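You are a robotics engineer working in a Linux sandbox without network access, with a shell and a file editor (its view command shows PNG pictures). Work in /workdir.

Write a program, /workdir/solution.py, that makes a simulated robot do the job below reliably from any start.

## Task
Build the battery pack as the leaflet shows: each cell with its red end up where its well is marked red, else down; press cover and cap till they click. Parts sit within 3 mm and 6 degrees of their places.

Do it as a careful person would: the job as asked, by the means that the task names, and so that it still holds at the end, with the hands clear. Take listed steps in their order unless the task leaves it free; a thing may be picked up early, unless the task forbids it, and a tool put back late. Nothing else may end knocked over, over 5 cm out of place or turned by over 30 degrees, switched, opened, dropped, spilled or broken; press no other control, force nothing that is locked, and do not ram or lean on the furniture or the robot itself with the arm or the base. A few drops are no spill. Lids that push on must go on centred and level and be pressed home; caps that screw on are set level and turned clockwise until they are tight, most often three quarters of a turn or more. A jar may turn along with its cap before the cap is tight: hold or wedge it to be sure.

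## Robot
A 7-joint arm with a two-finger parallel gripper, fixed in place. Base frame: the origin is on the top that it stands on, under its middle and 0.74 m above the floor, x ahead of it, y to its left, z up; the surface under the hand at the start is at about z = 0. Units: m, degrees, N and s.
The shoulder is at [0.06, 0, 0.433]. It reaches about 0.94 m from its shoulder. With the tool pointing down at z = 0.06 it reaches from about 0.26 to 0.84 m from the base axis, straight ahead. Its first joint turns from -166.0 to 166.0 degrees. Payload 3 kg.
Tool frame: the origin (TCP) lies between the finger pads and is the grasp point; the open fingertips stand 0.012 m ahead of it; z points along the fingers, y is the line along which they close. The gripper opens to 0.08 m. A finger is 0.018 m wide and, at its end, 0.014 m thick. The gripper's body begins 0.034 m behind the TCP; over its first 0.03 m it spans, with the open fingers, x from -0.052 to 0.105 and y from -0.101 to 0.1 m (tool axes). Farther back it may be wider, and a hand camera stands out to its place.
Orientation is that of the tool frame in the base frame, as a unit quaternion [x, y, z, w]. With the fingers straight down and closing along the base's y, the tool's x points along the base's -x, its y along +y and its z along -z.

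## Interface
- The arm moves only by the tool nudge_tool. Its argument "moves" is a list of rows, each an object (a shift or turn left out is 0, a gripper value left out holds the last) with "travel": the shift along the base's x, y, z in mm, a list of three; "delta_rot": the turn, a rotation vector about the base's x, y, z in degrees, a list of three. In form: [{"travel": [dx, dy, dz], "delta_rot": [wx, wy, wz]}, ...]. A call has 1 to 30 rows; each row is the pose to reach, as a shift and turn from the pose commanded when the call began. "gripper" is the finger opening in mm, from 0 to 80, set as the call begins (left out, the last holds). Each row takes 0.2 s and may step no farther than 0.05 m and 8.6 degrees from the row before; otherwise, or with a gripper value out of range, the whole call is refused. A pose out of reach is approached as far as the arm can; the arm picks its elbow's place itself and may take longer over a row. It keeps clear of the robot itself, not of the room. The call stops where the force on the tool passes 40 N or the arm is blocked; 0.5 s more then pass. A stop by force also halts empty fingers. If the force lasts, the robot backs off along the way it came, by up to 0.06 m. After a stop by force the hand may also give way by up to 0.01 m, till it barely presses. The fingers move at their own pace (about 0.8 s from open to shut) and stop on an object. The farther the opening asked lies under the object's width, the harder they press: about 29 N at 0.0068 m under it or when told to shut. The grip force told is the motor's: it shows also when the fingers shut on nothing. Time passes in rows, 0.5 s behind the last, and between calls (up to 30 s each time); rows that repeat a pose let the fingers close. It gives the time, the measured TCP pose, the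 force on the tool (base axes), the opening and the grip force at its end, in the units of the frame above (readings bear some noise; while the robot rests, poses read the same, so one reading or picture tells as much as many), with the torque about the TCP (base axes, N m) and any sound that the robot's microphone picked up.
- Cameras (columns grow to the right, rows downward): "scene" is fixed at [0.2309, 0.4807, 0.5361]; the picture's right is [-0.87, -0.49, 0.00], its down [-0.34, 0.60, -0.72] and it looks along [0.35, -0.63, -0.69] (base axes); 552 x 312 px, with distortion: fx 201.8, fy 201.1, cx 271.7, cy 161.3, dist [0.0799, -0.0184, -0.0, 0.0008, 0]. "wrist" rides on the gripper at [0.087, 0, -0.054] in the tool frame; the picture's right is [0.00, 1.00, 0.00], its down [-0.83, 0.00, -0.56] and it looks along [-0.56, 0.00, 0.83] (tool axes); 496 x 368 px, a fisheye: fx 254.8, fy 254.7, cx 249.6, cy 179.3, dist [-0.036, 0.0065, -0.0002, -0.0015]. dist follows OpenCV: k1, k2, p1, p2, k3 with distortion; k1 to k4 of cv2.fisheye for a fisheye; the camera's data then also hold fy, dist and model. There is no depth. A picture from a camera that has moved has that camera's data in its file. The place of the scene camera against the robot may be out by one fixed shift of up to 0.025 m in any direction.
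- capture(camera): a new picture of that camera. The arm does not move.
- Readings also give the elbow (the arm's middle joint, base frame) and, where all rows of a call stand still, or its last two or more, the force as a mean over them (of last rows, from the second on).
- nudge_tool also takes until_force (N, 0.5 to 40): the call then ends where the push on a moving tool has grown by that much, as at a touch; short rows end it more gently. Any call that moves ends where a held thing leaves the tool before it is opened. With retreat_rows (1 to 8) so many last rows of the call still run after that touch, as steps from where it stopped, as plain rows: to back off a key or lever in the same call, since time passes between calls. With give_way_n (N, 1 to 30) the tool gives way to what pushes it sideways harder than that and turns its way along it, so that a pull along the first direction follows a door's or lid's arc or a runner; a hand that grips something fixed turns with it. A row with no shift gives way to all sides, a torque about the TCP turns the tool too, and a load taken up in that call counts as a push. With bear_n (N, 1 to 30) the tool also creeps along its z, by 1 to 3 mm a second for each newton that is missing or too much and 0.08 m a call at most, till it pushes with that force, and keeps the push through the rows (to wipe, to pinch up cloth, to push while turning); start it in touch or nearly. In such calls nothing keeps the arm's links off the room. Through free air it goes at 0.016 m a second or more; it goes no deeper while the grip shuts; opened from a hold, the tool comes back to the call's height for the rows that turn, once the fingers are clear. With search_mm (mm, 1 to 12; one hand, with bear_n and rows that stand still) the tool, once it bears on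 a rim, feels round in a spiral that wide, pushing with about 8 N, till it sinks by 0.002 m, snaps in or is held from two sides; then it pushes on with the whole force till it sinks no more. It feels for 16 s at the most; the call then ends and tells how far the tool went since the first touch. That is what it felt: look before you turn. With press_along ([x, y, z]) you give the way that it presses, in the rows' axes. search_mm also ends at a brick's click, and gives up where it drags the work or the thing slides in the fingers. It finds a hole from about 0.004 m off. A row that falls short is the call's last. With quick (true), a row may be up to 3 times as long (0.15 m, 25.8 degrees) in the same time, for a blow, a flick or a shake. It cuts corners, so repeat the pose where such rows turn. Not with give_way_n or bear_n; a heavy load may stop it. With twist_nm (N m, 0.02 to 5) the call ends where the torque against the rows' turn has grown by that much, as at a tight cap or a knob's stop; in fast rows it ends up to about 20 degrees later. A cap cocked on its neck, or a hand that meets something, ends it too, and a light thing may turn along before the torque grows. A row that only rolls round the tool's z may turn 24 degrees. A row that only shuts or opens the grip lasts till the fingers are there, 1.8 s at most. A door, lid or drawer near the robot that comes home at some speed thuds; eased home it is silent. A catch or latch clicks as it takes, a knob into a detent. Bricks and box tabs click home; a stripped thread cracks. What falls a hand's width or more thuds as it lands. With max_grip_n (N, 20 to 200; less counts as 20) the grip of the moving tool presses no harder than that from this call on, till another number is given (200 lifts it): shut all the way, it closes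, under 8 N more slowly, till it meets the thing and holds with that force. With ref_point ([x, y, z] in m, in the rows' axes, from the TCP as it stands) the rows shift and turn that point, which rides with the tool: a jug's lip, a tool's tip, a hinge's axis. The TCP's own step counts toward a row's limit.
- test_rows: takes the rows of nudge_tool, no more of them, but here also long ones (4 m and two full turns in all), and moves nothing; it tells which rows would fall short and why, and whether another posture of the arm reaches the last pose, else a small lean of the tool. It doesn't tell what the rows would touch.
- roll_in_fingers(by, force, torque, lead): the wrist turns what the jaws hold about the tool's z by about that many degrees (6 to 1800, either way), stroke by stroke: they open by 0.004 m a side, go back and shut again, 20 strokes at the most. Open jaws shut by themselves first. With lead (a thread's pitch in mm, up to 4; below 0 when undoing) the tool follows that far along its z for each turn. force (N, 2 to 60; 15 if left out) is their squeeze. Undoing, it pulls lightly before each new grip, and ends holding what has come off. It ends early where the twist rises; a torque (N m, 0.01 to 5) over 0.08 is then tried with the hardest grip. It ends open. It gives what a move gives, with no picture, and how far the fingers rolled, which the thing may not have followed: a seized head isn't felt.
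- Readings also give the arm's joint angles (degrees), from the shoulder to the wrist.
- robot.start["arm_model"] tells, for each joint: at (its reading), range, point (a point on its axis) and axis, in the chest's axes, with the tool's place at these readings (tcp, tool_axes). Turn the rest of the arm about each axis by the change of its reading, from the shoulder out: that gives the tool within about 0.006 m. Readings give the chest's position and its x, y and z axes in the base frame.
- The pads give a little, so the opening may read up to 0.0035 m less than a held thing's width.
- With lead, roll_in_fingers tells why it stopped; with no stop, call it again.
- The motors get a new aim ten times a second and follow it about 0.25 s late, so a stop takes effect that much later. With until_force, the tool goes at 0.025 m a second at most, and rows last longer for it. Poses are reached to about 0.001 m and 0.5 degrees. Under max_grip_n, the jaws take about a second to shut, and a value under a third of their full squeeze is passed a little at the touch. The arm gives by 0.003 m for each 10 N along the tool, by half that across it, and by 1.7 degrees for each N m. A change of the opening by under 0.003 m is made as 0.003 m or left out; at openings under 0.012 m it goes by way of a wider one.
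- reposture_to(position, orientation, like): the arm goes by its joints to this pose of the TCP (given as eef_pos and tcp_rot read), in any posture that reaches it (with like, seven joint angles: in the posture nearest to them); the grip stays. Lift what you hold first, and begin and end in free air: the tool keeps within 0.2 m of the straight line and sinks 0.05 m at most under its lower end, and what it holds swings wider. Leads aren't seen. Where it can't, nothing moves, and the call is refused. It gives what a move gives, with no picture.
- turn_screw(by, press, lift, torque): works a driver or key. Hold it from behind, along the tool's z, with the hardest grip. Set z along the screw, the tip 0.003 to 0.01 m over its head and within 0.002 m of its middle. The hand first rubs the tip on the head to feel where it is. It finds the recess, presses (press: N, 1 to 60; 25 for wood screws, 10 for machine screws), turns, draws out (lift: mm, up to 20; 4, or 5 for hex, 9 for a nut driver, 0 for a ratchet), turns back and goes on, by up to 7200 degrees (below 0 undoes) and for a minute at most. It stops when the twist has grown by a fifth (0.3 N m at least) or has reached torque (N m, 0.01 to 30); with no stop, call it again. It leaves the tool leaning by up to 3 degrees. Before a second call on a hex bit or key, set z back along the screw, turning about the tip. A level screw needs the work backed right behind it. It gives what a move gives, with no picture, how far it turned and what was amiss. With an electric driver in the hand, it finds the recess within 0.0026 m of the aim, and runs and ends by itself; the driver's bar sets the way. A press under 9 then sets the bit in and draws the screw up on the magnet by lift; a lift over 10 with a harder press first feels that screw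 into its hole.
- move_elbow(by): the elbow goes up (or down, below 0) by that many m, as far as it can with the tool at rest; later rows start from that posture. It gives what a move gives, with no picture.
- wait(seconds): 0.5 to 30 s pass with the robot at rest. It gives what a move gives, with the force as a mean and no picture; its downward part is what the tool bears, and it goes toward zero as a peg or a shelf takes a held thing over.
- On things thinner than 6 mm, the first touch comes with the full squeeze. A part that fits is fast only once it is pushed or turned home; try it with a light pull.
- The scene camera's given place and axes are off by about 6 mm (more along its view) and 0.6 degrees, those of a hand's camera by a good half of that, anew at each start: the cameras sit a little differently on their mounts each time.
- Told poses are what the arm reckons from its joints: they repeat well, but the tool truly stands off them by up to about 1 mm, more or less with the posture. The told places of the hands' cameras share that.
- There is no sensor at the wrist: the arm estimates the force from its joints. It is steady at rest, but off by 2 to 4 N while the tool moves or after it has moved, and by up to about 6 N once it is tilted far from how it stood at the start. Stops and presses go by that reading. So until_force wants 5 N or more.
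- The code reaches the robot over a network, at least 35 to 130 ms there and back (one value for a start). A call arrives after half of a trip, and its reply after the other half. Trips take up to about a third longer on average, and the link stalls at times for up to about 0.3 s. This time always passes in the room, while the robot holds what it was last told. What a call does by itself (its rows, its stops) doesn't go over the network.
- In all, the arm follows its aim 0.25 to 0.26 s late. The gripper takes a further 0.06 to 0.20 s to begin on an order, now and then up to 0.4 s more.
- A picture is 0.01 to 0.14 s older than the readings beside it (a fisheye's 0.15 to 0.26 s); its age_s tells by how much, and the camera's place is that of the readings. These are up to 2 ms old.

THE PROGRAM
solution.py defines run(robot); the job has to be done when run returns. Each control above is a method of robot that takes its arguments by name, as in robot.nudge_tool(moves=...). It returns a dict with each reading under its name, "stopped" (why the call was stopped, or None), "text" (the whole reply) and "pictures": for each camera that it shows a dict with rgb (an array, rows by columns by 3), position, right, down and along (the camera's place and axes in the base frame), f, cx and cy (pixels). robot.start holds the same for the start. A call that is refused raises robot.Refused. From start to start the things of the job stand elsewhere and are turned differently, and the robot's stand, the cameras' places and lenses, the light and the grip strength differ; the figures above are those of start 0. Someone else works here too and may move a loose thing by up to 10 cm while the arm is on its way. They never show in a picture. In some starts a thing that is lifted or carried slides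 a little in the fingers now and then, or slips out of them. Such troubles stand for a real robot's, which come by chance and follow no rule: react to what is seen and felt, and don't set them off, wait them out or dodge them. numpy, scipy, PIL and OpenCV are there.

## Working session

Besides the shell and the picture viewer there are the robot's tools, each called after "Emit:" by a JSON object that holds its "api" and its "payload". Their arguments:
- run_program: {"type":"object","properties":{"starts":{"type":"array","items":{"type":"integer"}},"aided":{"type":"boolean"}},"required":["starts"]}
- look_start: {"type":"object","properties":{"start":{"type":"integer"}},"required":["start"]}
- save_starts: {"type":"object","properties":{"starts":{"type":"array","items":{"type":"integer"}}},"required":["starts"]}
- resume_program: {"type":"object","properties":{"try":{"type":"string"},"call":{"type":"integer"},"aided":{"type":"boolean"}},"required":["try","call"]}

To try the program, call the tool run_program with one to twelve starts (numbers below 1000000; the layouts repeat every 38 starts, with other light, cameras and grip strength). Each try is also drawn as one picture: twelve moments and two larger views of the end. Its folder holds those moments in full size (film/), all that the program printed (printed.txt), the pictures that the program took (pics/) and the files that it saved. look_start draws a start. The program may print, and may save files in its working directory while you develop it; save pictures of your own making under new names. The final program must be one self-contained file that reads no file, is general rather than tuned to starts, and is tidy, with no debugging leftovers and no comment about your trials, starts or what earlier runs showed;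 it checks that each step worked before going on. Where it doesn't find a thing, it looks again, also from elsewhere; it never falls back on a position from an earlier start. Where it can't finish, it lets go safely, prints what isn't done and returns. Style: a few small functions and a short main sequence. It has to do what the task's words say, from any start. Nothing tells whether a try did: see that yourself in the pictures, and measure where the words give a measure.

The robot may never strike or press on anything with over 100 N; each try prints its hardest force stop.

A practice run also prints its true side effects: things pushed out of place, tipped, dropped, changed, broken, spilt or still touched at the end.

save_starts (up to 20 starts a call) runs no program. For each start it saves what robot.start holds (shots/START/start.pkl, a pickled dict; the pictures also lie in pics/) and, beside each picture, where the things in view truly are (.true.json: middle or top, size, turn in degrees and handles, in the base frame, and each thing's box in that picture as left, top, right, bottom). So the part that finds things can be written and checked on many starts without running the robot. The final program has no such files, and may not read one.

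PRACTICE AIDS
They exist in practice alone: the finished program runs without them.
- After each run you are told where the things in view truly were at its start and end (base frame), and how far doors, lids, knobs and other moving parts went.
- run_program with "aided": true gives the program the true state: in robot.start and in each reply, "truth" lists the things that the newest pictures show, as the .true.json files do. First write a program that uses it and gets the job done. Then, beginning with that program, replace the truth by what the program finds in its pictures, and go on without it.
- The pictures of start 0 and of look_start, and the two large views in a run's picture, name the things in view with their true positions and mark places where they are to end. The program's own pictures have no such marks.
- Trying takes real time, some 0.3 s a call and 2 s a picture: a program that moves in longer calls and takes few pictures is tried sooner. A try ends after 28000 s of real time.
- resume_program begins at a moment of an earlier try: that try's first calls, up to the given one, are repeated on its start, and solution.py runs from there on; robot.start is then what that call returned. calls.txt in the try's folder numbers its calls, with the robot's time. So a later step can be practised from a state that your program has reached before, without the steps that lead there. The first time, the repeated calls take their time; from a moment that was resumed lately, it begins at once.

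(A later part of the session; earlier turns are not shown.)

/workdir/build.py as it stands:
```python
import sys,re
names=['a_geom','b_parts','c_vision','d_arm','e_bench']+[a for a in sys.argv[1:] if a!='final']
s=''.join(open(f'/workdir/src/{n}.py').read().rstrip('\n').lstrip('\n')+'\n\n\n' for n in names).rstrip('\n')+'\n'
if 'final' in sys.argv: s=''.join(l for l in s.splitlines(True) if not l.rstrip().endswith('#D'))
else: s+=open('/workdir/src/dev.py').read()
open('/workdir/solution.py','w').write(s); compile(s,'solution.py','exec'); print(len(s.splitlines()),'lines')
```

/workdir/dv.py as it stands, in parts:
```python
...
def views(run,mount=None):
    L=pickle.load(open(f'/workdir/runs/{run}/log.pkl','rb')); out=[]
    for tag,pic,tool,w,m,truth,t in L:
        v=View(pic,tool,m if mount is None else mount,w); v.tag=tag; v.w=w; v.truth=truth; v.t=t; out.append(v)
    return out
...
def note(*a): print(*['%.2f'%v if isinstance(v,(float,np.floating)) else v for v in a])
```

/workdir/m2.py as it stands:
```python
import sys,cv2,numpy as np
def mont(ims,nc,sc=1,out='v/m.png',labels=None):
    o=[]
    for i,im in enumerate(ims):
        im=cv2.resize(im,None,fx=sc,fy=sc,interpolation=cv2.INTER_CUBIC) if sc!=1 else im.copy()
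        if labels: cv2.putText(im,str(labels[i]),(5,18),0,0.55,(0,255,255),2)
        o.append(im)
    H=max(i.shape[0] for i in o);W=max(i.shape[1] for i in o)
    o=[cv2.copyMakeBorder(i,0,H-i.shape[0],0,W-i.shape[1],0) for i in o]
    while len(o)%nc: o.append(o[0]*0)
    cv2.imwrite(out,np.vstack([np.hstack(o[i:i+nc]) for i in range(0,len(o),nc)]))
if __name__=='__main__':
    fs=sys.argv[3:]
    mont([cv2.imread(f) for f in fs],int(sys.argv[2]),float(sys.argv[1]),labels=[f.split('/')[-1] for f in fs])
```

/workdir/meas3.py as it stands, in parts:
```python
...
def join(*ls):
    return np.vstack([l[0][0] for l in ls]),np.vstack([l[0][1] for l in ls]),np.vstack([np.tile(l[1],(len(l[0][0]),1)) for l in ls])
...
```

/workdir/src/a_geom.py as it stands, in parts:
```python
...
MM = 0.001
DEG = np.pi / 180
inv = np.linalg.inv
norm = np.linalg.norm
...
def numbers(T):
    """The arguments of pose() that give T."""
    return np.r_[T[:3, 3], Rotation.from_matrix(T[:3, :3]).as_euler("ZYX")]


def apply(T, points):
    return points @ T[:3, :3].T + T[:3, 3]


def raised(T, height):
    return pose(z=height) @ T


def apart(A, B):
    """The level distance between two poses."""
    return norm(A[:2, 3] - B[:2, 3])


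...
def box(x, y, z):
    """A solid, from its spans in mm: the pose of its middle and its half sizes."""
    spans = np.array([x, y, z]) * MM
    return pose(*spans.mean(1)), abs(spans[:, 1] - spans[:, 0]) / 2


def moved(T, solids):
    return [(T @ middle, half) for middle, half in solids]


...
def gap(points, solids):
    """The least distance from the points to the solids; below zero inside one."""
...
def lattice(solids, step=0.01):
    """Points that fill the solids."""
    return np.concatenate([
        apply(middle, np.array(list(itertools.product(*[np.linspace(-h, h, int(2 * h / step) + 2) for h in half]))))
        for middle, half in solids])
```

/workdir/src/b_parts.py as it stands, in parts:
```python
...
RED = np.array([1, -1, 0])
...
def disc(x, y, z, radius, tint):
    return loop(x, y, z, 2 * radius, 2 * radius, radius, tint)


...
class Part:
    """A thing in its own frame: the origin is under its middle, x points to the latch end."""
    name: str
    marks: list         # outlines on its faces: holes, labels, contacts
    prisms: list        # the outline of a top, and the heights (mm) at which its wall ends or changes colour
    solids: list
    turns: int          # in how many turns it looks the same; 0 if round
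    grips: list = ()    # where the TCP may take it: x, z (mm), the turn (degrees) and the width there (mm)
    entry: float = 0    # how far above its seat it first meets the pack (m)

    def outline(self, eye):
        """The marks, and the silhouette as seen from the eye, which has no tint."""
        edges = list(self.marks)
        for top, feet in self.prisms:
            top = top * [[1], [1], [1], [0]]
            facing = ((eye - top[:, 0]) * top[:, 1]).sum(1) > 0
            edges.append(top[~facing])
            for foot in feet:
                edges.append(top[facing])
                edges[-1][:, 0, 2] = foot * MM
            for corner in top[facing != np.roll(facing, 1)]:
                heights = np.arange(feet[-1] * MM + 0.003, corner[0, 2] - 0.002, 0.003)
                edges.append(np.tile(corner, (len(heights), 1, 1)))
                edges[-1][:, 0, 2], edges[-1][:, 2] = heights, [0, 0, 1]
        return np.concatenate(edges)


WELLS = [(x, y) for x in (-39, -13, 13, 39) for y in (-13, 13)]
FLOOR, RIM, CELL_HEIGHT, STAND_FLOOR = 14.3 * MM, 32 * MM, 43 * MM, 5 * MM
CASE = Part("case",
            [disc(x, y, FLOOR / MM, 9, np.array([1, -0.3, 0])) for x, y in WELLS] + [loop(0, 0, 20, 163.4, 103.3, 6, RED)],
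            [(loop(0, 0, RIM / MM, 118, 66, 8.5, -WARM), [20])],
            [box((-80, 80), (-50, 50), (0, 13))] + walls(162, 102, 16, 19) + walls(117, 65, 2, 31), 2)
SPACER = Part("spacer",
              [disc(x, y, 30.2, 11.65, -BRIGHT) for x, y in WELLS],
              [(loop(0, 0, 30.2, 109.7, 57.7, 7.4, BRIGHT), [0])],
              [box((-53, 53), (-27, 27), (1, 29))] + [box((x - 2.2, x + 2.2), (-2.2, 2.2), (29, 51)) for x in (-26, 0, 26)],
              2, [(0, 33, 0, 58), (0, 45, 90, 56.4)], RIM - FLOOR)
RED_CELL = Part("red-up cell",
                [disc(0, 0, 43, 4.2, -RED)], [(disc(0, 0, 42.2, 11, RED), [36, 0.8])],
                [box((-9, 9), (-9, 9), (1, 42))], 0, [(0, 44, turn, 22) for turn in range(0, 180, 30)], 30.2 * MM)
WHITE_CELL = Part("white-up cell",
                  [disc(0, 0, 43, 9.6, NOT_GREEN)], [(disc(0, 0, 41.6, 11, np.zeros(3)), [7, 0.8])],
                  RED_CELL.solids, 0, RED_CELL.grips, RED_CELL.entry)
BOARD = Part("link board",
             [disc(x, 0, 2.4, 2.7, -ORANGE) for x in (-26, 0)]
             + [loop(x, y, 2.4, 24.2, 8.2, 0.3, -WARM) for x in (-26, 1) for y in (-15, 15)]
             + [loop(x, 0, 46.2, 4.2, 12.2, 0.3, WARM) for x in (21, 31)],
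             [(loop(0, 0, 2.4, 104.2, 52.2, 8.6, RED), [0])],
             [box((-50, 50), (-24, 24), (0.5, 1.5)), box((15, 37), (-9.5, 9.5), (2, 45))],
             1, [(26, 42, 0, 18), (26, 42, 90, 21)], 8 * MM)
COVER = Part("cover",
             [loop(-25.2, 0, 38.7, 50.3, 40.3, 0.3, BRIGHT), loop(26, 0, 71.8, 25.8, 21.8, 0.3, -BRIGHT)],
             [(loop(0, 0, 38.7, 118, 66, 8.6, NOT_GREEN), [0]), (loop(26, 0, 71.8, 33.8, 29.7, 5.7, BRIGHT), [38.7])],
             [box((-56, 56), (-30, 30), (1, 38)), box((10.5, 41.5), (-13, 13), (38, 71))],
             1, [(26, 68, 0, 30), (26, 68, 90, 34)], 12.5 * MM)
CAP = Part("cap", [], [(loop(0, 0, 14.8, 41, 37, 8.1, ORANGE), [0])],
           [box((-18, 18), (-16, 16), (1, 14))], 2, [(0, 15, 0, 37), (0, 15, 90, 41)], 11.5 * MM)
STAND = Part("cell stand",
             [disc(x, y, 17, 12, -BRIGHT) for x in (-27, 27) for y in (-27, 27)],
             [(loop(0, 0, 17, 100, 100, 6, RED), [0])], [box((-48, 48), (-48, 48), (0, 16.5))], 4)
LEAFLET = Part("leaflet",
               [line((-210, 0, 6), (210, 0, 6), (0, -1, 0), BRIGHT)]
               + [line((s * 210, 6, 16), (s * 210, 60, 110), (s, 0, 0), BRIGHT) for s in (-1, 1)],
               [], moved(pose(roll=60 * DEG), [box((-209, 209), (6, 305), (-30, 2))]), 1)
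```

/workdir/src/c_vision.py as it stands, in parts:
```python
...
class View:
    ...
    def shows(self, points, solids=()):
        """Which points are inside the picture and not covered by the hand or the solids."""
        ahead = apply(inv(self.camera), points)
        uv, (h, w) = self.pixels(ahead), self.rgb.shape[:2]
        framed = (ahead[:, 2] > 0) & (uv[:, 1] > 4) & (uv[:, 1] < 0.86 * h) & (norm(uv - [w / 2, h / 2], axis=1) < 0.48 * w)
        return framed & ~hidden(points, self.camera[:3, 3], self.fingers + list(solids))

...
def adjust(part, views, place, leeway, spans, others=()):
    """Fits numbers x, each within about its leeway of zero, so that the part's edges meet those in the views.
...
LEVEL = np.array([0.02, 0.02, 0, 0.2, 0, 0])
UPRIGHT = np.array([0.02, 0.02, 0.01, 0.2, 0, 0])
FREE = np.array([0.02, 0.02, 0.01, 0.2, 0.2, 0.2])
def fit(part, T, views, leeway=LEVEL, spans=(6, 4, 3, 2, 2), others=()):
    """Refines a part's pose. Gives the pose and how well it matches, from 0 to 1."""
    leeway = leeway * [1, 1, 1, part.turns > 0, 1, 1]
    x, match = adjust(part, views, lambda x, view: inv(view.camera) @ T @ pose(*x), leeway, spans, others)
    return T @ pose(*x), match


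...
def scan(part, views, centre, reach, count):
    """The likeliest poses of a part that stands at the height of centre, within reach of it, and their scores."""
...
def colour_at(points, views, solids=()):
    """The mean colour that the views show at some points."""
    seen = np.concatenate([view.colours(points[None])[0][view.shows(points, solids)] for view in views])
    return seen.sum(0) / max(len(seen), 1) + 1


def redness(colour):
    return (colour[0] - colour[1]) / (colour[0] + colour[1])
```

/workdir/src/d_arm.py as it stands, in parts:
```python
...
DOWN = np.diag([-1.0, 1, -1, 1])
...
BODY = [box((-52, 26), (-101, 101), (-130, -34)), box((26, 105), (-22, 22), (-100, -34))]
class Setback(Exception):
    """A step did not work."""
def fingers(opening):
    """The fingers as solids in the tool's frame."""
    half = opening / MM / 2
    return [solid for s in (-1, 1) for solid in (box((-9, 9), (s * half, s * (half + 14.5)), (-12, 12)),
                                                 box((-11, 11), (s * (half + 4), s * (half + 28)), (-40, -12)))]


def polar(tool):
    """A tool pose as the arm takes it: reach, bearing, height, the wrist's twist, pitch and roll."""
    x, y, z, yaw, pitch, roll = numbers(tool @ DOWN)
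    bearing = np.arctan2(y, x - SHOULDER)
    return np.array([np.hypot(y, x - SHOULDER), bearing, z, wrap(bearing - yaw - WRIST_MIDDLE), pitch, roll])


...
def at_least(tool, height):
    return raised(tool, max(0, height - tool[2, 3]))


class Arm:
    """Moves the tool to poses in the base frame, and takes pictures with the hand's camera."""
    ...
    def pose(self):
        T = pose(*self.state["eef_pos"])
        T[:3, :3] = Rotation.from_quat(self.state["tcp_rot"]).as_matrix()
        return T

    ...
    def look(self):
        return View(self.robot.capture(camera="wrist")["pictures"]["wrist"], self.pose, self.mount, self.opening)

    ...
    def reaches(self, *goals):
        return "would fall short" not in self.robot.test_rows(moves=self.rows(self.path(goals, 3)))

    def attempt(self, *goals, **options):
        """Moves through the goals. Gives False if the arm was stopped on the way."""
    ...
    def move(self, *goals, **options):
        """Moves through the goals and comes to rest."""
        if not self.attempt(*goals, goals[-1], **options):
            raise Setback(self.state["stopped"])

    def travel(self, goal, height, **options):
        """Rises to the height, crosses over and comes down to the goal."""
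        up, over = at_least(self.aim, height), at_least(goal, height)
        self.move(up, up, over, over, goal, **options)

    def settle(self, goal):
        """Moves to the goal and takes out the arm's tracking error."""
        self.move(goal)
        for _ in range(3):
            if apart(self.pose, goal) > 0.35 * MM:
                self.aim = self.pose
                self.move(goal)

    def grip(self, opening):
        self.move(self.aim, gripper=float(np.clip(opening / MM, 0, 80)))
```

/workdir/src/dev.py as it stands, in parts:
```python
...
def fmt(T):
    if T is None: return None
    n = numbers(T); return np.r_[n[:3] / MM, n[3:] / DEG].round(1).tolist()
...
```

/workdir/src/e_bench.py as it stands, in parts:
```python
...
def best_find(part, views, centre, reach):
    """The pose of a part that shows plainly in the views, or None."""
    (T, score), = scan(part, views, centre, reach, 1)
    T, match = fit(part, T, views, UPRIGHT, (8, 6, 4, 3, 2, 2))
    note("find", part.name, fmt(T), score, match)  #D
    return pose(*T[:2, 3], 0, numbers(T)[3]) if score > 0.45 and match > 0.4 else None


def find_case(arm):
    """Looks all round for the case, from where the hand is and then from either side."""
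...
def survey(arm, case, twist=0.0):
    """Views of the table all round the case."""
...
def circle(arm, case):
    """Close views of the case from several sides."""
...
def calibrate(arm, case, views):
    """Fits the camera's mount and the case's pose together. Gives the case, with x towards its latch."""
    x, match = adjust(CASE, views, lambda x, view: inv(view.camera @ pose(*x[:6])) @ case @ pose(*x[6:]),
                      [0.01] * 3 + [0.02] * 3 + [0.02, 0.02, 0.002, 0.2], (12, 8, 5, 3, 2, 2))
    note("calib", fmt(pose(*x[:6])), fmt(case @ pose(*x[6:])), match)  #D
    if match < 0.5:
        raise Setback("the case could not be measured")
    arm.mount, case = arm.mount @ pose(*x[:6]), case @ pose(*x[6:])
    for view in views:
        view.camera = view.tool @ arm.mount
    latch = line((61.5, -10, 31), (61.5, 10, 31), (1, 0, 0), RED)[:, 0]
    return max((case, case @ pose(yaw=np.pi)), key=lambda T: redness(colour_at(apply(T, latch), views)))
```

```bash
cd /workdir && sed -i 's/\[0.02, 0.02, 0.002, 0.2\]/[0.02, 0.02, 0, 0.2]/' src/e_bench.py && cat > t13.py <<'E'
from dv import *
KIND={'cell spacer':SPACER,'link board':BOARD,'battery cover':COVER,'terminal cap':CAP,'cell stand':STAND,'battery case':CASE}
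def truths(V):
    o={}
    for v in V:
        tr=v.truth
        for t in ([t for c in tr.values() for t in (c['things'] if isinstance(c,dict) else c)] if isinstance(tr,dict) else tr or []): o[(t['name'],tuple(t['centre']))]=t
    r=[]
    for t in o.values():
        p=KIND.get(t['name']) or ((RED_CELL if t['tilt']==0 else WHITE_CELL) if t['name']=='battery cell' else None)
        if p: r.append((p,pose(*t['centre'][:2],t['foot_top_z'][0],t['yaw']*DEG)))
    return r
if __name__=='__main__':
  for run in sys.argv[1:]:
    V=views(run); print(run,[v.tag for v in V]); print(open(f'runs/{run}/notes.txt').read())
    class A: mount=V[0].camera*0+inv(V[0].tool)@V[0].camera
    tr=truths(V); S=[v for v in V if v.tag=='survey']; C=[v for v in V if v.tag=='circle']
    case=calibrate(A,best_find(CASE,S,[T for p,T in tr if p is CASE][0],.15),S+C)
    L=best_find(LEAFLET,S,case,.45); fixed=moved(L,LEAFLET.solids)+moved(case,CASE.solids)
    for p in (SPACER,RED_CELL,WHITE_CELL,BOARD,COVER,CAP,STAND):
        out=[]
        for T,s in scan(p,S,raised(case,0 if p.turns else .003),.45,3 if p.turns else 12):
            T2,m=max((fit(p,U,S,LEVEL if p.turns else UPRIGHT,(3,2,2),others=moved(L,LEAFLET.solids)) for U in ([T,T@pose(yaw=np.pi/2)] if p is CAP else [T])),key=lambda a:a[1])
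            d,q=min(((apart(T2,U),q.name) for q,U in tr))
            ok=d<.004 and q==p.name
            out.append(('OK' if ok else q[:3] if d<.004 else '--')+' %.2f/%.2f'%(s,m)+(' r%.2f'%redness(colour_at(apply(T2,disc(0,0,43,7,RED)[:,0]),S)) if not p.turns else ''))
        print('  ',p.name,' | '.join(out))
E
python t13.py 008_start5 008_start7 008_start13 008_start15
```

```text
008_start5 ['find_case', 'find_case', 'find_case', 'survey', 'survey', 'survey', 'survey', 'circle', 'circle', 'circle', 'circle']
[1] find case [386.9, 259.2, -10.0, 91.0, 0.0, 0.0] 0.24 0.42
[2] find case [359.6, 248.7, -5.5, -0.1, 0.0, 0.0] 0.41 0.75
[3] find case [361.0, 248.2, 2.8, -0.5, 0.0, 0.0] 0.46 0.76
[7] find case [358.5, 250.1, -4.5, 0.1, 0.0, 0.0] 0.72 0.56
[11] calib [-0.4, 0.2, -4.4, -0.3, -0.2, -0.2] [360.2, 249.5, 0.6, -0.1, 0.0, 0.0] 0.83
[11] case [360.2, 249.5, 0.6, -0.1, 0.0, 0.0] [-0.0, 0.55, 0.51, -0.01, -0.0, 0.51, 0.49, -0.0]
[11] cpu 5.43

find case [358.5, 250.1, -4.5, 0.1, 0.0, 0.0] 0.49 0.57
calib [-0.4, -0.3, -4.0, -0.3, -0.2, -0.2] [360.2, 249.5, 0.0, -0.1, 0.0, 0.0] 0.84
find leaflet [360.2, 476.0, -0.4, -0.1, 0.0, 0.0] 0.83 0.95
   spacer OK 0.86/0.90 | -- 0.69/0.66 | -- 0.67/0.63
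   red-up cell OK 0.91/0.87 r0.45 | OK 0.81/0.83 r0.33 | OK 0.74/0.89 r0.27 | OK 0.73/0.84 r0.26 | -- 0.28/0.00 r0.30 | -- 0.27/0.34 r0.10 | -- 0.24/0.56 r0.29 | -- 0.24/0.38 r0.07 | -- 0.23/0.22 r0.05 | -- 0.23/0.25 r0.02 | -- 0.23/0.23 r0.04 | -- 0.23/0.22 r0.27
   white-up cell red 0.83/0.54 r0.45 | red 0.70/0.59 r0.32 | OK 0.68/0.65 r-0.02 | red 0.66/0.72 r0.26 | OK 0.64/0.52 r-0.01 | red 0.62/0.70 r0.25 | OK 0.58/0.57 r-0.01 | OK 0.55/0.57 r-0.01 | -- 0.46/0.27 r0.17 | -- 0.40/0.46 r0.06 | -- 0.37/0.17 r-0.00 | -- 0.37/0.35 r-0.01
   link board OK 0.65/0.89 | -- 0.47/0.63 | -- 0.25/0.38
   cover OK 0.61/0.83 | -- 0.30/0.45 | -- 0.26/0.43
   cap OK 0.88/0.96 | -- 0.65/0.00 | -- 0.54/0.46
   cell stand OK 0.66/0.80 | OK 0.65/0.77 | -- 0.38/0.39
008_start7 ['find_case', 'find_case', 'survey', 'survey', 'survey', 'survey', 'circle', 'circle', 'circle', 'circle']
[1] find case [600.9, 259.4, 6.5, 137.5, 0.0, 0.0] 0.34 0.30
[2] find case [317.7, -38.5, 0.4, 45.3, -0.0, -0.0] 0.47 0.85
[6] find case [307.1, -41.1, 1.6, 45.3, 0.0, 0.0] 0.66 0.55
[10] calib [-1.9, -0.2, 3.6, 0.6, 0.3, -0.3] [311.0, -42.9, -2.3, 45.0, 0.0, 0.0] 0.86
[10] case [311.0, -42.9, -2.3, -135.0, 0.0, 0.0] [0.01, 0.64, 0.6, 0.01, 0.01, 0.6, 0.58, 0.01]
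[10] cpu 3.84

find case [307.2, -41.0, 1.6, 45.3, 0.0, 0.0] 0.58 0.55
calib [-1.8, 1.7, 1.7, 0.6, 0.3, -0.1] [310.9, -42.9, -0.0, 45.0, 0.0, 0.0] 0.84
find leaflet [471.2, -203.4, -0.2, -135.1, 0.0, 0.0] 0.83 0.98
   spacer OK 0.80/0.96 | -- 0.60/0.72 | -- 0.59/0.66
   red-up cell OK 0.91/0.81 r0.47 | OK 0.88/0.78 r0.37 | OK 0.86/0.88 r0.54 | OK 0.83/0.79 r0.37 | -- 0.41/0.47 r0.16 | -- 0.35/0.32 r0.04 | -- 0.32/0.34 r0.17 | -- 0.30/0.33 r0.13 | -- 0.29/0.64 r0.15 | -- 0.29/0.31 r0.10 | -- 0.29/0.17 r0.29 | -- 0.28/0.30 r0.13
   white-up cell OK 0.82/0.69 r0.00 | red 0.81/0.45 r0.47 | red 0.79/0.59 r0.37 | red 0.77/0.62 r0.53 | red 0.76/0.62 r0.37 | -- 0.64/0.74 r0.01 | OK 0.61/0.59 r0.00 | OK 0.60/0.53 r-0.00 | -- 0.58/0.32 r0.26 | -- 0.44/0.39 r0.09 | -- 0.42/0.29 r0.11 | -- 0.41/0.26 r0.33
   link board OK 0.67/0.85 | -- 0.49/0.55 | -- 0.31/0.36
   cover OK 0.75/0.80 | -- 0.35/0.40 | -- 0.32/0.37
   cap OK 0.79/0.88 | -- 0.56/0.00 | -- 0.51/0.39
   cell stand OK 0.63/0.78 | OK 0.55/0.68 | -- 0.37/0.32
008_start13 ['find_case', 'find_case', 'find_case', 'find_case', 'find_case', 'survey', 'survey', 'survey', 'survey', 'circle', 'circle', 'circle', 'circle']
[1] find case [355.3, -146.6, 7.4, 134.6, 0.0, 0.0] 0.39 0.84
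[2] find case [365.8, -143.6, 5.0, 134.7, 0.0, 0.0] 0.40 0.84
[3] find case [500.2, 264.1, 4.3, 34.3, 0.0, 0.0] 0.24 0.20
[4] find case [356.5, -142.8, 5.8, 135.0, 0.0, 0.0] 0.40 0.81
[5] find case [356.2, -145.1, 5.6, 135.1, 0.0, 0.0] 0.72 0.74
[9] find case [357.7, -147.5, 6.7, 135.3, 0.0, 0.0] 0.73 0.62
[13] calib [-1.7, -1.2, 4.3, 0.1, 0.4, -0.4] [360.1, -147.8, 0.0, 135.1, 0.0, 0.0] 0.81
[13] case [360.1, -147.8, 0.0, -44.9, 0.0, 0.0] [0.02, 0.56, 0.52, 0.02, 0.02, 0.51, 0.5, 0.02]
[13] cpu 8.48

find case [357.7, -147.5, 6.7, 135.3, 0.0, 0.0] 0.75 0.62
calib [-1.7, -1.2, 4.3, 0.1, 0.4, -0.4] [360.1, -147.8, 0.0, 135.1, 0.0, 0.0] 0.81
find leaflet [501.7, 24.3, -0.8, -43.6, 0.0, 0.0] 0.87 0.99
   spacer OK 0.83/0.73 | -- 0.67/0.49 | -- 0.67/0.55
   red-up cell OK 0.82/0.86 r0.32 | OK 0.78/0.82 r0.35 | OK 0.74/0.81 r0.39 | OK 0.64/0.83 r0.22 | -- 0.32/0.00 r0.31 | -- 0.32/0.00 r0.30 | -- 0.30/0.00 r0.17 | -- 0.27/0.21 r0.21 | -- 0.26/0.00 r0.07 | -- 0.26/0.30 r0.12 | -- 0.26/0.00 r0.13 | -- 0.26/0.18 r0.22
   white-up cell red 0.72/0.67 r0.31 | red 0.67/0.60 r0.34 | red 0.62/0.60 r0.38 | OK 0.57/0.51 r-0.00 | -- 0.54/0.18 r0.22 | OK 0.54/0.43 r0.00 | red 0.52/0.67 r0.22 | OK 0.51/0.51 r0.00 | OK 0.47/0.56 r0.00 | -- 0.47/0.30 r0.03 | -- 0.42/0.29 r0.02 | -- 0.42/0.22 r0.00
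   link board OK 0.63/0.83 | -- 0.45/0.58 | -- 0.23/0.39
   cover OK 0.60/0.70 | -- 0.30/0.27 | -- 0.29/0.37
   cap OK 0.81/0.70 | -- 0.58/0.00 | -- 0.54/0.53
   cell stand OK 0.62/0.80 | OK 0.60/0.74 | -- 0.35/0.28
008_start15 ['find_case', 'find_case', 'find_case', 'find_case', 'find_case', 'survey', 'survey', 'survey', 'survey', 'circle', 'circle', 'circle', 'circle']
[1] find case [83.5, 286.3, 11.7, 167.3, 0.0, 0.0] 0.32 0.30
[2] find case [402.3, 257.1, 6.0, -0.2, 0.0, -0.0] 0.37 0.81
[3] find case [36.1, 302.0, -11.3, 168.4, 0.0, 0.0] 0.25 0.18
[4] find case [89.8, 281.9, -0.6, 167.3, 0.0, 0.0] 0.32 0.25
[5] find case [403.2, 246.8, 5.2, 0.2, 0.0, -0.0] 0.54 0.77
[9] find case [413.4, 243.9, 6.3, 0.1, 0.0, -0.0] 0.66 0.54
[13] calib [6.2, -1.8, 4.3, 0.0, 0.1, -0.2] [410.1, 249.8, 0.0, 0.0, 0.0, 0.0] 0.83
[13] case [410.1, 249.8, 0.0, 0.0, 0.0, 0.0] [0.01, 0.55, 0.5, 0.01, 0.01, 0.5, 0.48, 0.01]
[13] cpu 8.43

find case [413.4, 243.9, 6.3, 0.1, 0.0, -0.0] 0.70 0.55
calib [6.2, -1.8, 4.4, 0.0, 0.1, -0.2] [410.1, 249.8, 0.0, 0.0, 0.0, 0.0] 0.83
find leaflet [409.6, 476.6, -0.5, 0.0, 0.0, 0.0] 0.84 0.99
   spacer OK 0.85/0.95 | -- 0.66/0.70 | -- 0.65/0.69
   red-up cell OK 0.92/0.79 r0.49 | OK 0.80/0.89 r0.39 | OK 0.79/0.89 r0.45 | OK 0.69/0.85 r0.25 | -- 0.33/0.34 r0.07 | -- 0.32/0.26 r0.06 | -- 0.32/0.32 r0.03 | -- 0.29/0.35 r0.13 | -- 0.29/0.30 r0.05 | -- 0.28/0.29 r0.05 | -- 0.27/0.35 r0.12 | -- 0.27/0.38 r0.12
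   white-up cell red 0.87/0.57 r0.49 | red 0.71/0.63 r0.38 | OK 0.66/0.54 r-0.00 | OK 0.62/0.65 r0.00 | red 0.61/0.67 r0.44 | red 0.59/0.61 r0.24 | OK 0.57/0.64 r-0.00 | OK 0.49/0.66 r0.01 | -- 0.38/0.30 r0.09 | -- 0.36/0.29 r0.02 | -- 0.35/0.46 r0.09 | -- 0.34/0.35 r0.01
   link board OK 0.71/0.92 | -- 0.49/0.64 | -- 0.34/0.48
   cover OK 0.53/0.82 | -- 0.29/0.47 | -- 0.25/0.28
   cap OK 0.77/0.79 | -- 0.58/0.00 | -- 0.55/0.49
   cell stand OK 0.59/0.77 | OK 0.55/0.78 | -- 0.36/0.37
```

```bash
cd /workdir && python - <<'E'
s=open('src/b_parts.py').read()
s=s.replace('''    entry: float = 0    # how far above its seat it first meets the pack (m)
''','''    entry: float = 0    # how far above its seat it first meets the pack (m)
    drop: float = 0     # how far above its seat it is let go, to keep the fingers off its neighbours (m)
''')
s=s.replace("[(0, 44, turn, 22) for turn in range(0, 180, 30)], 30.2 * MM)","[(0, 44, 0, 22)], 30.2 * MM)")
s=s.replace("RED_CELL.solids, 0, RED_CELL.grips, RED_CELL.entry)","RED_CELL.solids, 0, RED_CELL.grips, RED_CELL.entry, 14 * MM)")
s=s.replace("[(26, 42, 0, 18), (26, 42, 90, 21)]","[(26, 42, 0, 18), (26, 42, 90, 21), (26, 42, 180, 18), (26, 42, 270, 21)]")
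s=s.replace("[(26, 68, 0, 30), (26, 68, 90, 34)]","[(26, 68, 0, 30), (26, 68, 90, 34), (26, 68, 180, 30), (26, 68, 270, 34)]")
open('src/b_parts.py','w').write(s)
s=open('src/e_bench.py').read()
s=s.replace("if score > 0.45 and match > 0.4 else None","if score * match > 0.25 else None")
s+='''

def solids_of(things):
    return [solid for part, T in things for solid in moved(T, part.solids)]


class Bench:
    """What is known of the things on the table. A thing is a part and its pose."""

    def __init__(self, arm):
        self.arm = arm
        case = find_case(arm)
        far = survey(arm, case)
        case = best_find(CASE, far, case, 0.15)
        if case is None:
            raise Setback("the case was not found")
        close = circle(arm, case)
        self.case = calibrate(arm, case, far + close)
        self.red_wells = [well for well in WELLS if self.marked_red(well, close)]
        leaflet = best_find(LEAFLET, far, case, 0.5)
        self.fixed = [] if leaflet is None else [(LEAFLET, leaflet)]
        self.pack, self.loose = [(CASE, self.case)], []
        self.observe(far, case, 0.5)

    def marked_red(self, well, views):
        mark = apply(self.case, disc(*well, FLOOR / MM, 4, RED)[:, 0])
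        return redness(colour_at(mark, views, moved(self.case, CASE.solids))) > 0.2

    def obstacles(self, but=None):
        return [TABLE] + solids_of(thing for thing in self.fixed + self.pack + self.loose if thing[1] is not but)

    def headroom(self):
        """A height that clears everything but the leaflet."""
        return lattice(solids_of(self.pack + self.loose), 1)[:, 2].max() + 0.015

    def measure(self, part, T, views, spans=(6, 4, 3, 2, 2)):
        """Fits a loose part near a pose, standing on the table or in a stand. Gives its pose and match."""
        stands = solids_of(thing for thing in self.loose if thing[0] is STAND and part is not STAND)
        z = STAND_FLOOR if not part.turns and gap(T[None, :3, 3] * [1, 1, 0], stands) < MM else 0
        T, match = fit(part, pose(*T[:2, 3], z, numbers(T)[3]), views, LEVEL, spans, stands + solids_of(self.fixed + self.pack))
        if not part.turns:
            red = redness(colour_at(apply(T, disc(0, 0, 43, 7, RED)[:, 0]), views)) > 0.12
            match *= red == (part is RED_CELL)
        return T, match

    def observe(self, views, centre, reach):
        """Brings the loose things up to date, as far as the views show them within reach of centre."""
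        built = [part for part, _ in self.pack]
        for part, count in SUPPLY.items():
            if built.count(part) >= count:
                continue
            shown = [T for kind, T in self.loose if kind is part and apart(T, centre) < reach
                     and any(view.shows(apply(T, lattice(part.solids, 1))).mean() > 0.6 for view in views)]
            self.loose = [thing for thing in self.loose if not any(thing[1] is T for T in shown)]
            guesses = shown + [T for T, score in scan(part, views, pose(*centre[:2, 3]), reach, 3 * count) if score > 0.4]
            guesses += [T @ pose(yaw=np.pi / 2) for T in guesses if part is CAP]
            for T, match in sorted((self.measure(part, T, views) for T in guesses), key=lambda found: -found[1]):
                others = [thing for thing in self.fixed + self.pack + self.loose if part.turns or thing[0] is not STAND]
                if match > 0.5 and gap(lattice(moved(T, part.solids)), solids_of(others)) > -MM:
                    self.loose.append((part, T))
                    note("  seen", part.name, fmt(T)[:4], match)  #D

    def find(self, part, near):
        """The loose part of that kind that lies nearest to a pose. Surveys the table anew if none is known."""
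        for twist in (0, -90 * DEG, None):
            poses = [T for kind, T in self.loose if kind is part]
            if poses:
                return min(poses, key=lambda T: apart(T, near))
            if twist is not None:
                self.observe(survey(self.arm, self.case, twist), self.case, 0.55)
        raise Setback(f"no {part.name} was found")

    def track(self, guide, view, solids=()):
        """Measures a part of the pack anew. Gives its pose."""
        index = [part for part, _ in self.pack].index(guide)
        others = solids_of(self.pack[:index] + self.pack[index + 1:]) + list(solids)
        T, match = fit(guide, self.pack[index][1], [view], LEVEL / 100, (3, 2, 2), others)
        note("  track", guide.name, fmt(inv(self.case) @ T)[:4], match)  #D
        if match > 0.5:
            self.pack[index] = guide, T
        return self.pack[index][1]
'''
open('src/e_bench.py','w').write(s)
s=open('src/b_parts.py').read()
s+='''TABLE = box((-2000, 2000), (-2000, 2000), (-100, 0))
SUPPLY = {STAND: 2, SPACER: 1, COVER: 1, BOARD: 1, RED_CELL: 4, WHITE_CELL: 4, CAP: 1}
'''
open('src/b_parts.py','w').write(s)
E
cat > src/f_job.py <<'E'
# ---------------------------------------------------------------- the job

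BODY_POINTS = lattice(BODY, 0.012)


def strain(tool, opening, solids):
    """How much a tool pose is to be avoided: for want of room, for its lean, or for the wrist's twist."""
    solids = [(middle, half) for middle, half in solids if apart(middle, tool) < 0.16 + norm(half)]
    body, tips = (gap(apply(tool, points), solids) for points in (BODY_POINTS, lattice(fingers(opening), 0.004)))
    twist, pitch = polar(tool)[3:5]
    return (4 * max(0, 1 - body / 0.012) ** 2 + 4 * max(0, 1 - tips / 0.0025) ** 2
            + abs(pitch) / (20 * DEG) + 0.2 * abs(twist) + (twist / (140 * DEG)) ** 16)


def plan_grasp(arm, bench, part, T, seat):
    """Chooses how to take a part. Gives the tool's pose in the part's frame, the width and the part's turn on its seat."""
    turns = [pose(yaw=yaw) for yaw in np.linspace(0, 2 * np.pi, part.turns or 12, endpoint=False)]
    solids, plans = bench.obstacles(but=T), []
    for (x, z, yaw, width), lean in itertools.product(part.grips, (0, 15, -15, 30, 45)):
        grasp, width = pose(x * MM, 0, z * MM, yaw * DEG, lean * DEG) @ DOWN, width * MM
        costs = [strain(raised(seat, part.drop) @ turn @ grasp, width + 0.004, solids) for turn in turns]
        for turn in turns:
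            tool = T @ turn @ grasp
            cost = min(costs) + strain(tool, width + 0.016, solids) + 0.1 * abs(polar(tool)[3] - polar(arm.aim)[3])
            cost += 2 * (part is SPACER and yaw == 90)
            plans.append((cost, turn @ grasp, width, turns[np.argmin(costs)] @ inv(turn)))
    for cost, grasp, width, turn in sorted(plans, key=lambda plan: plan[0]):
        pick, put = T @ grasp, seat @ turn @ grasp
        if arm.reaches(raised(pick, 0.1), pick, raised(pick, 0.1), raised(put, 0.08), put):
            note("  plan", part.name, fmt(T)[:4], "grasp", fmt(grasp @ DOWN), "cost", cost, "twists", np.round([polar(pick)[3] / DEG, polar(put)[3] / DEG]))  #D
            return grasp, width, turn
    raise Setback(f"the {part.name} is out of reach")


def pick(arm, bench, part, seat):
    """Finds a part and takes it. Gives its pose in the tool's frame, and its turn on its seat."""
    T = bench.case
    for _ in range(8):
        T = bench.find(part, T)
        grasp, width, turn = plan_grasp(arm, bench, part, T, seat)
        above = raised(T @ grasp, 0.08)
        if apart(above, arm.aim) > 0.015 or not np.allclose(above[:3, :3], arm.aim[:3, :3], atol=0.2):
            arm.travel(above, bench.headroom() + 0.015, gripper=min(80, width / MM + 18))
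            bench.observe([arm.look()], T, 0.16)
            continue
        arm.move(raised(T @ grasp, 0.022), until_force=10)
        view = arm.look()
        seen, match = bench.measure(part, T, [view], (5, 3, 2, 2))
        note("  near", fmt(seen)[:4], match)  #D
        if match < 0.4 or apart(seen, T) > 0.004:
            arm.move(raised(above, 0.02))
            bench.observe([arm.look()], T, 0.16)
            continue
        arm.move(seen @ grasp, until_force=8)
        arm.grip(0)
        if abs(arm.opening - width) > 0.004:
            raise Setback(f"the {part.name} was not gripped")
        seen, match = bench.measure(part, seen, [arm.look()], (4, 3, 2, 2))
        note("  gripped", fmt(inv(grasp) @ inv(seen) @ arm.pose), match)  #D
        bench.loose = [thing for thing in bench.loose if thing[1] is not T]
        return inv(arm.pose) @ seen, turn
    raise Setback(f"the {part.name} could not be approached")


def in_hand(part, held, view, others):
    """Where the held part is now; it can slide and turn between the pads."""
    x, match = adjust(part, [view], lambda x, view: inv(view.camera) @ view.tool @ pose(x[0], 0, x[1], 0, x[2]) @ held,
                      [0.01, 0.01, 0.2], (8, 6, 4, 3, 2, 2), others)
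    note("  in hand", np.round(x / [MM, MM, DEG], 1), match)  #D
    if match < 0.35:
        raise Setback(f"the {part.name} is not in the hand")
    return pose(x[0], 0, x[1], 0, x[2]) @ held if norm(x[:2]) > 0.003 or abs(x[2]) > 1.5 * DEG else held


def insert(arm, bench, part, held, guide, offset):
    """Carries the held part over the pack and lowers it onto its seat. Gives the seat."""
    seat = dict(bench.pack)[guide] @ offset
    height = bench.headroom() + inv(held)[2, 3]
    arm.travel(at_least(seat @ inv(held), height), height)
    shift = np.eye(4)
    for _ in range(4):
        view = arm.look()
        held = in_hand(part, held, view, solids_of(bench.pack))
        seat = bench.track(guide, view, moved(view.tool @ held, part.solids)) @ offset
        goal = shift @ seat @ inv(held)
        arm.move(raised(goal, part.entry + 0.008), until_force=10)
        arm.settle(raised(goal, part.entry + 0.003))
        if not arm.attempt(raised(goal, part.entry - 0.005), until_force=6):
            arm.attempt(arm.aim, arm.aim, bear_n=10, search_mm=3, press_along=[0, 0, -1])
        now = arm.pose @ in_hand(part, held, arm.look(), solids_of(bench.pack))
        note("  entered", fmt(inv(seat) @ now))  #D
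        if now[2, 3] < seat[2, 3] + part.entry - 0.002 and norm(now[:2, 2]) < 2 * DEG:
            arm.attempt(raised(arm.aim, goal[2, 3] + part.drop - 0.001 - arm.aim[2, 3]), until_force=6)
            return seat
        shift = pose(*0.7 * MM * now[:2, 2] / max(norm(now[:2, 2]), 2 * DEG)) @ shift
        arm.move(raised(arm.aim, 0.03))
    raise Setback(f"the {part.name} did not go in")


def press(arm, part):
    """Pushes straight down until a catch clicks."""
    arm.attempt(arm.aim, arm.aim, bear_n=30, search_mm=3, press_along=[0, 0, -1])
    if "snap" not in arm.state.get("heard", ""):
        raise Setback(f"the {part.name} did not click")


def install(arm, bench, part, guide, offset):
    """Puts a part in its place, which lies at an offset from a part already in the pack."""
    note("==", part.name, fmt(offset)[:3])  #D
    held, turn = pick(arm, bench, part, dict(bench.pack)[guide] @ offset)
    seat = insert(arm, bench, part, held, guide, offset @ turn) @ inv(turn)
    if part in (COVER, CAP):
        press(arm, part)
    arm.grip(arm.opening + 0.008)
    arm.move(raised(arm.aim, 0.05))
    T, match = fit(part, seat, [arm.look()], FREE if part.turns else LEVEL, others=solids_of(bench.pack))
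    note("  seated", fmt(inv(seat) @ T), match)  #D
    corners = lattice(part.solids, 1)
    if match < 0.35 or norm(apply(T, corners) - apply(seat, corners), axis=1).max() > 0.003:
        raise Setback(f"the {part.name} is not in its place")
    bench.pack.append((part, pose(*T[:2, 3], seat[2, 3], numbers(T)[3])))


def run(robot):
    arm = Arm(robot)
    bench = Bench(arm)
    steps = [(SPACER, CASE, pose(z=FLOOR))]
    steps += [(RED_CELL, SPACER, pose(x * MM, y * MM)) for x, y in bench.red_wells]
    steps += [(WHITE_CELL, SPACER, pose(x * MM, y * MM)) for x, y in WELLS if (x, y) not in bench.red_wells]
    steps += [(BOARD, SPACER, pose(z=CELL_HEIGHT)), (COVER, SPACER, pose(z=RIM - FLOOR)), (CAP, COVER, pose(0.026, 0, 0.0605))]
    for step in steps:
        install(arm, bench, *step)
    arm.move(raised(arm.aim, 0.06))
    print("The battery pack is built.")
E
python build.py f_job
```

```text
748 lines
```

Emit:
{"api": "run_program", "payload": {"starts": [0,7], "aided": true}}

```text
start 0: the program ran to its end; ended at 191 s after 138 calls; force stops 0; side effects: bp cell0 is still touched; picture: runs/009_start0/film.png
truly, at the start (base frame, m): cell spacer middle [0.26, 0.076, 0.026], turned 151.0 degrees; battery cell middle [0.209, 0.213, 0.027], turned 178.0 degrees; battery cell middle [0.211, 0.267, 0.027], turned 178.0 degrees; battery cell middle [0.302, 0.41, 0.022], turned -150.0 degrees; battery cell middle [0.263, 0.21, 0.027], turned 178.0 degrees; battery cell middle [0.531, 0.103, 0.027], turned 178.0 degrees; battery cell middle [0.658, 0.228, 0.022], turned 109.0 degrees; battery cell middle [0.533, 0.157, 0.027], turned 178.0 degrees; battery cell middle [0.538, 0.397, 0.022], turned -161.0 degrees; link board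 middle [0.302, 0.338, 0.023], turned -6.0 degrees; battery cover middle [0.64, 0.42, 0.036], turned -93.0 degrees; terminal cap middle [0.411, 0.143, 0.008], turned 35.0 degrees; cell stand middle [0.559, 0.129, 0.009], turned -2.0 degrees; battery case middle [0.413, 0.25, 0.021], turned 0.0 degrees
truly, at the end (base frame, m): cell spacer middle [0.412, 0.248, 0.04], turned 0.0 degrees; battery cell middle [0.425, 0.261, 0.069], turned -150.0 degrees; battery cell middle [0.211, 0.267, 0.027], turned 177.0 degrees; battery cell middle [0.373, 0.262, 0.036], turned -120.0 degrees; battery cell middle [0.262, 0.21, 0.027], turned 177.0 degrees; battery cell middle [0.531, 0.103, 0.027], turned 178.0 degrees; battery cell middle [0.658, 0.228, 0.022], turned 109.0 degrees; battery cell middle [0.533, 0.157, 0.027], turned 178.0 degrees; battery cell middle [0.398, 0.235, 0.036], turned 169.0 degrees; link board middle [0.302, 0.338, 0.023], turned -6.0 degrees; battery cover middle [0.64, 0.42, 0.036], turned -93.0 degrees; terminal cap middle [0.411, 0.143, 0.008], turned 35.0 degrees; battery case middle [0.413, 0.249, 0.021], turned 0.0 degrees; cell stand middle [0.236, 0.239, 0.009], turned -3.0 degrees; cell stand middle [0.559, 0.129, 0.009], turned -2.0 degrees; battery pack leaflet middle [0.354, 0.579, 0.133], turned 0.0 degrees
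Traceback (most recent call last):
  File "solution.py", line 743, in run
    try: _run(robot)
         ~~~~^^^^^^^
  File "solution.py", line 710, in run
    install(arm, bench, *step)
    ~~~~~~~^^^^^^^^^^^^^^^^^^^
  File "solution.py", line 689, in install
    seat = insert(arm, bench, part, held, guide, offset @ turn) @ inv(turn)
           ~~~~~~^^^^^^^^^^^^^^^^^^^^^^^^^^^^^^^^^^^^^^^^^^^^^^
  File "solution.py", line 675, in insert
    raise Setback(f"the {part.name} did not go in")
<run_path>.Setback: the red-up cell did not go in

start 7: the program ran to its end; ended at 246 s after 174 calls; force stops 0; side effects: bp cell5 is still touched; picture: runs/009_start7/film.png
truly, at the start (base frame, m): cell spacer middle [0.579, 0.261, 0.026], turned 136.0 degrees; battery cell middle [0.356, 0.199, 0.022], turned -13.0 degrees; battery cell middle [0.3, 0.095, 0.027], turned 39.0 degrees; battery cell middle [0.487, -0.02, 0.022], turned 37.0 degrees; battery cell middle [0.224, 0.103, 0.027], turned 39.0 degrees; battery cell middle [0.172, -0.089, 0.027], turned 15.0 degrees; battery cell middle [0.097, -0.225, 0.022], turned 36.0 degrees; battery cell middle [0.186, -0.142, 0.027], turned 15.0 degrees; battery cell middle [0.172, -0.246, 0.022], turned 30.0 degrees; link board middle [0.391, -0.124, 0.023], turned 61.0 degrees; battery cover middle [0.244, -0.273, 0.036], turned 51.0 degrees; terminal cap middle [0.611, 0.053, 0.008], turned -120.0 degrees; cell stand middle [0.262, 0.099, 0.009], turned -141.0 degrees; battery case middle [0.309, -0.044, 0.021], turned -135.0 degrees
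truly, at the end (base frame, m): cell spacer middle [0.31, -0.043, 0.04], turned 45.0 degrees; battery cell middle [0.31, -0.025, 0.036], turned -30.0 degrees; battery cell middle [0.3, 0.095, 0.027], turned 39.0 degrees; battery cell middle [0.347, -0.025, 0.036], turned -10.0 degrees; battery cell middle [0.224, 0.103, 0.027], turned 39.0 degrees; battery cell middle [0.172, -0.089, 0.027], turned 15.0 degrees; battery cell middle [0.272, -0.062, 0.036], turned 111.0 degrees; battery cell middle [0.329, -0.009, 0.112], turned 119.0 degrees; battery cell middle [0.309, -0.062, 0.036], turned 103.0 degrees; link board middle [0.391, -0.124, 0.023], turned 61.0 degrees; battery cover middle [0.244, -0.273, 0.036], turned 51.0 degrees; terminal cap middle [0.611, 0.053, 0.008], turned -120.0 degrees; battery case middle [0.309, -0.045, 0.021], turned -135.0 degrees; cell stand middle [0.262, 0.099, 0.009], turned -141.0 degrees; cell stand middle [0.153, -0.122, 0.009], turned -165.0 degrees; battery pack leaflet middle [0.54, -0.271, 0.133], turned -135.0 degrees
Traceback (most recent call last):
  File "solution.py", line 743, in run
    try: _run(robot)
         ~~~~^^^^^^^
  File "solution.py", line 710, in run
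    install(arm, bench, *step)
    ~~~~~~~^^^^^^^^^^^^^^^^^^^
  File "solution.py", line 689, in install
    seat = insert(arm, bench, part, held, guide, offset @ turn) @ inv(turn)
           ~~~~~~^^^^^^^^^^^^^^^^^^^^^^^^^^^^^^^^^^^^^^^^^^^^^^
  File "solution.py", line 661, in insert
    held = in_hand(part, held, view, solids_of(bench.pack))
  File "solution.py", line 649, in in_hand
    raise Setback(f"the {part.name} is not in the hand")
<run_path>.Setback: the white-up cell is not in the hand
```

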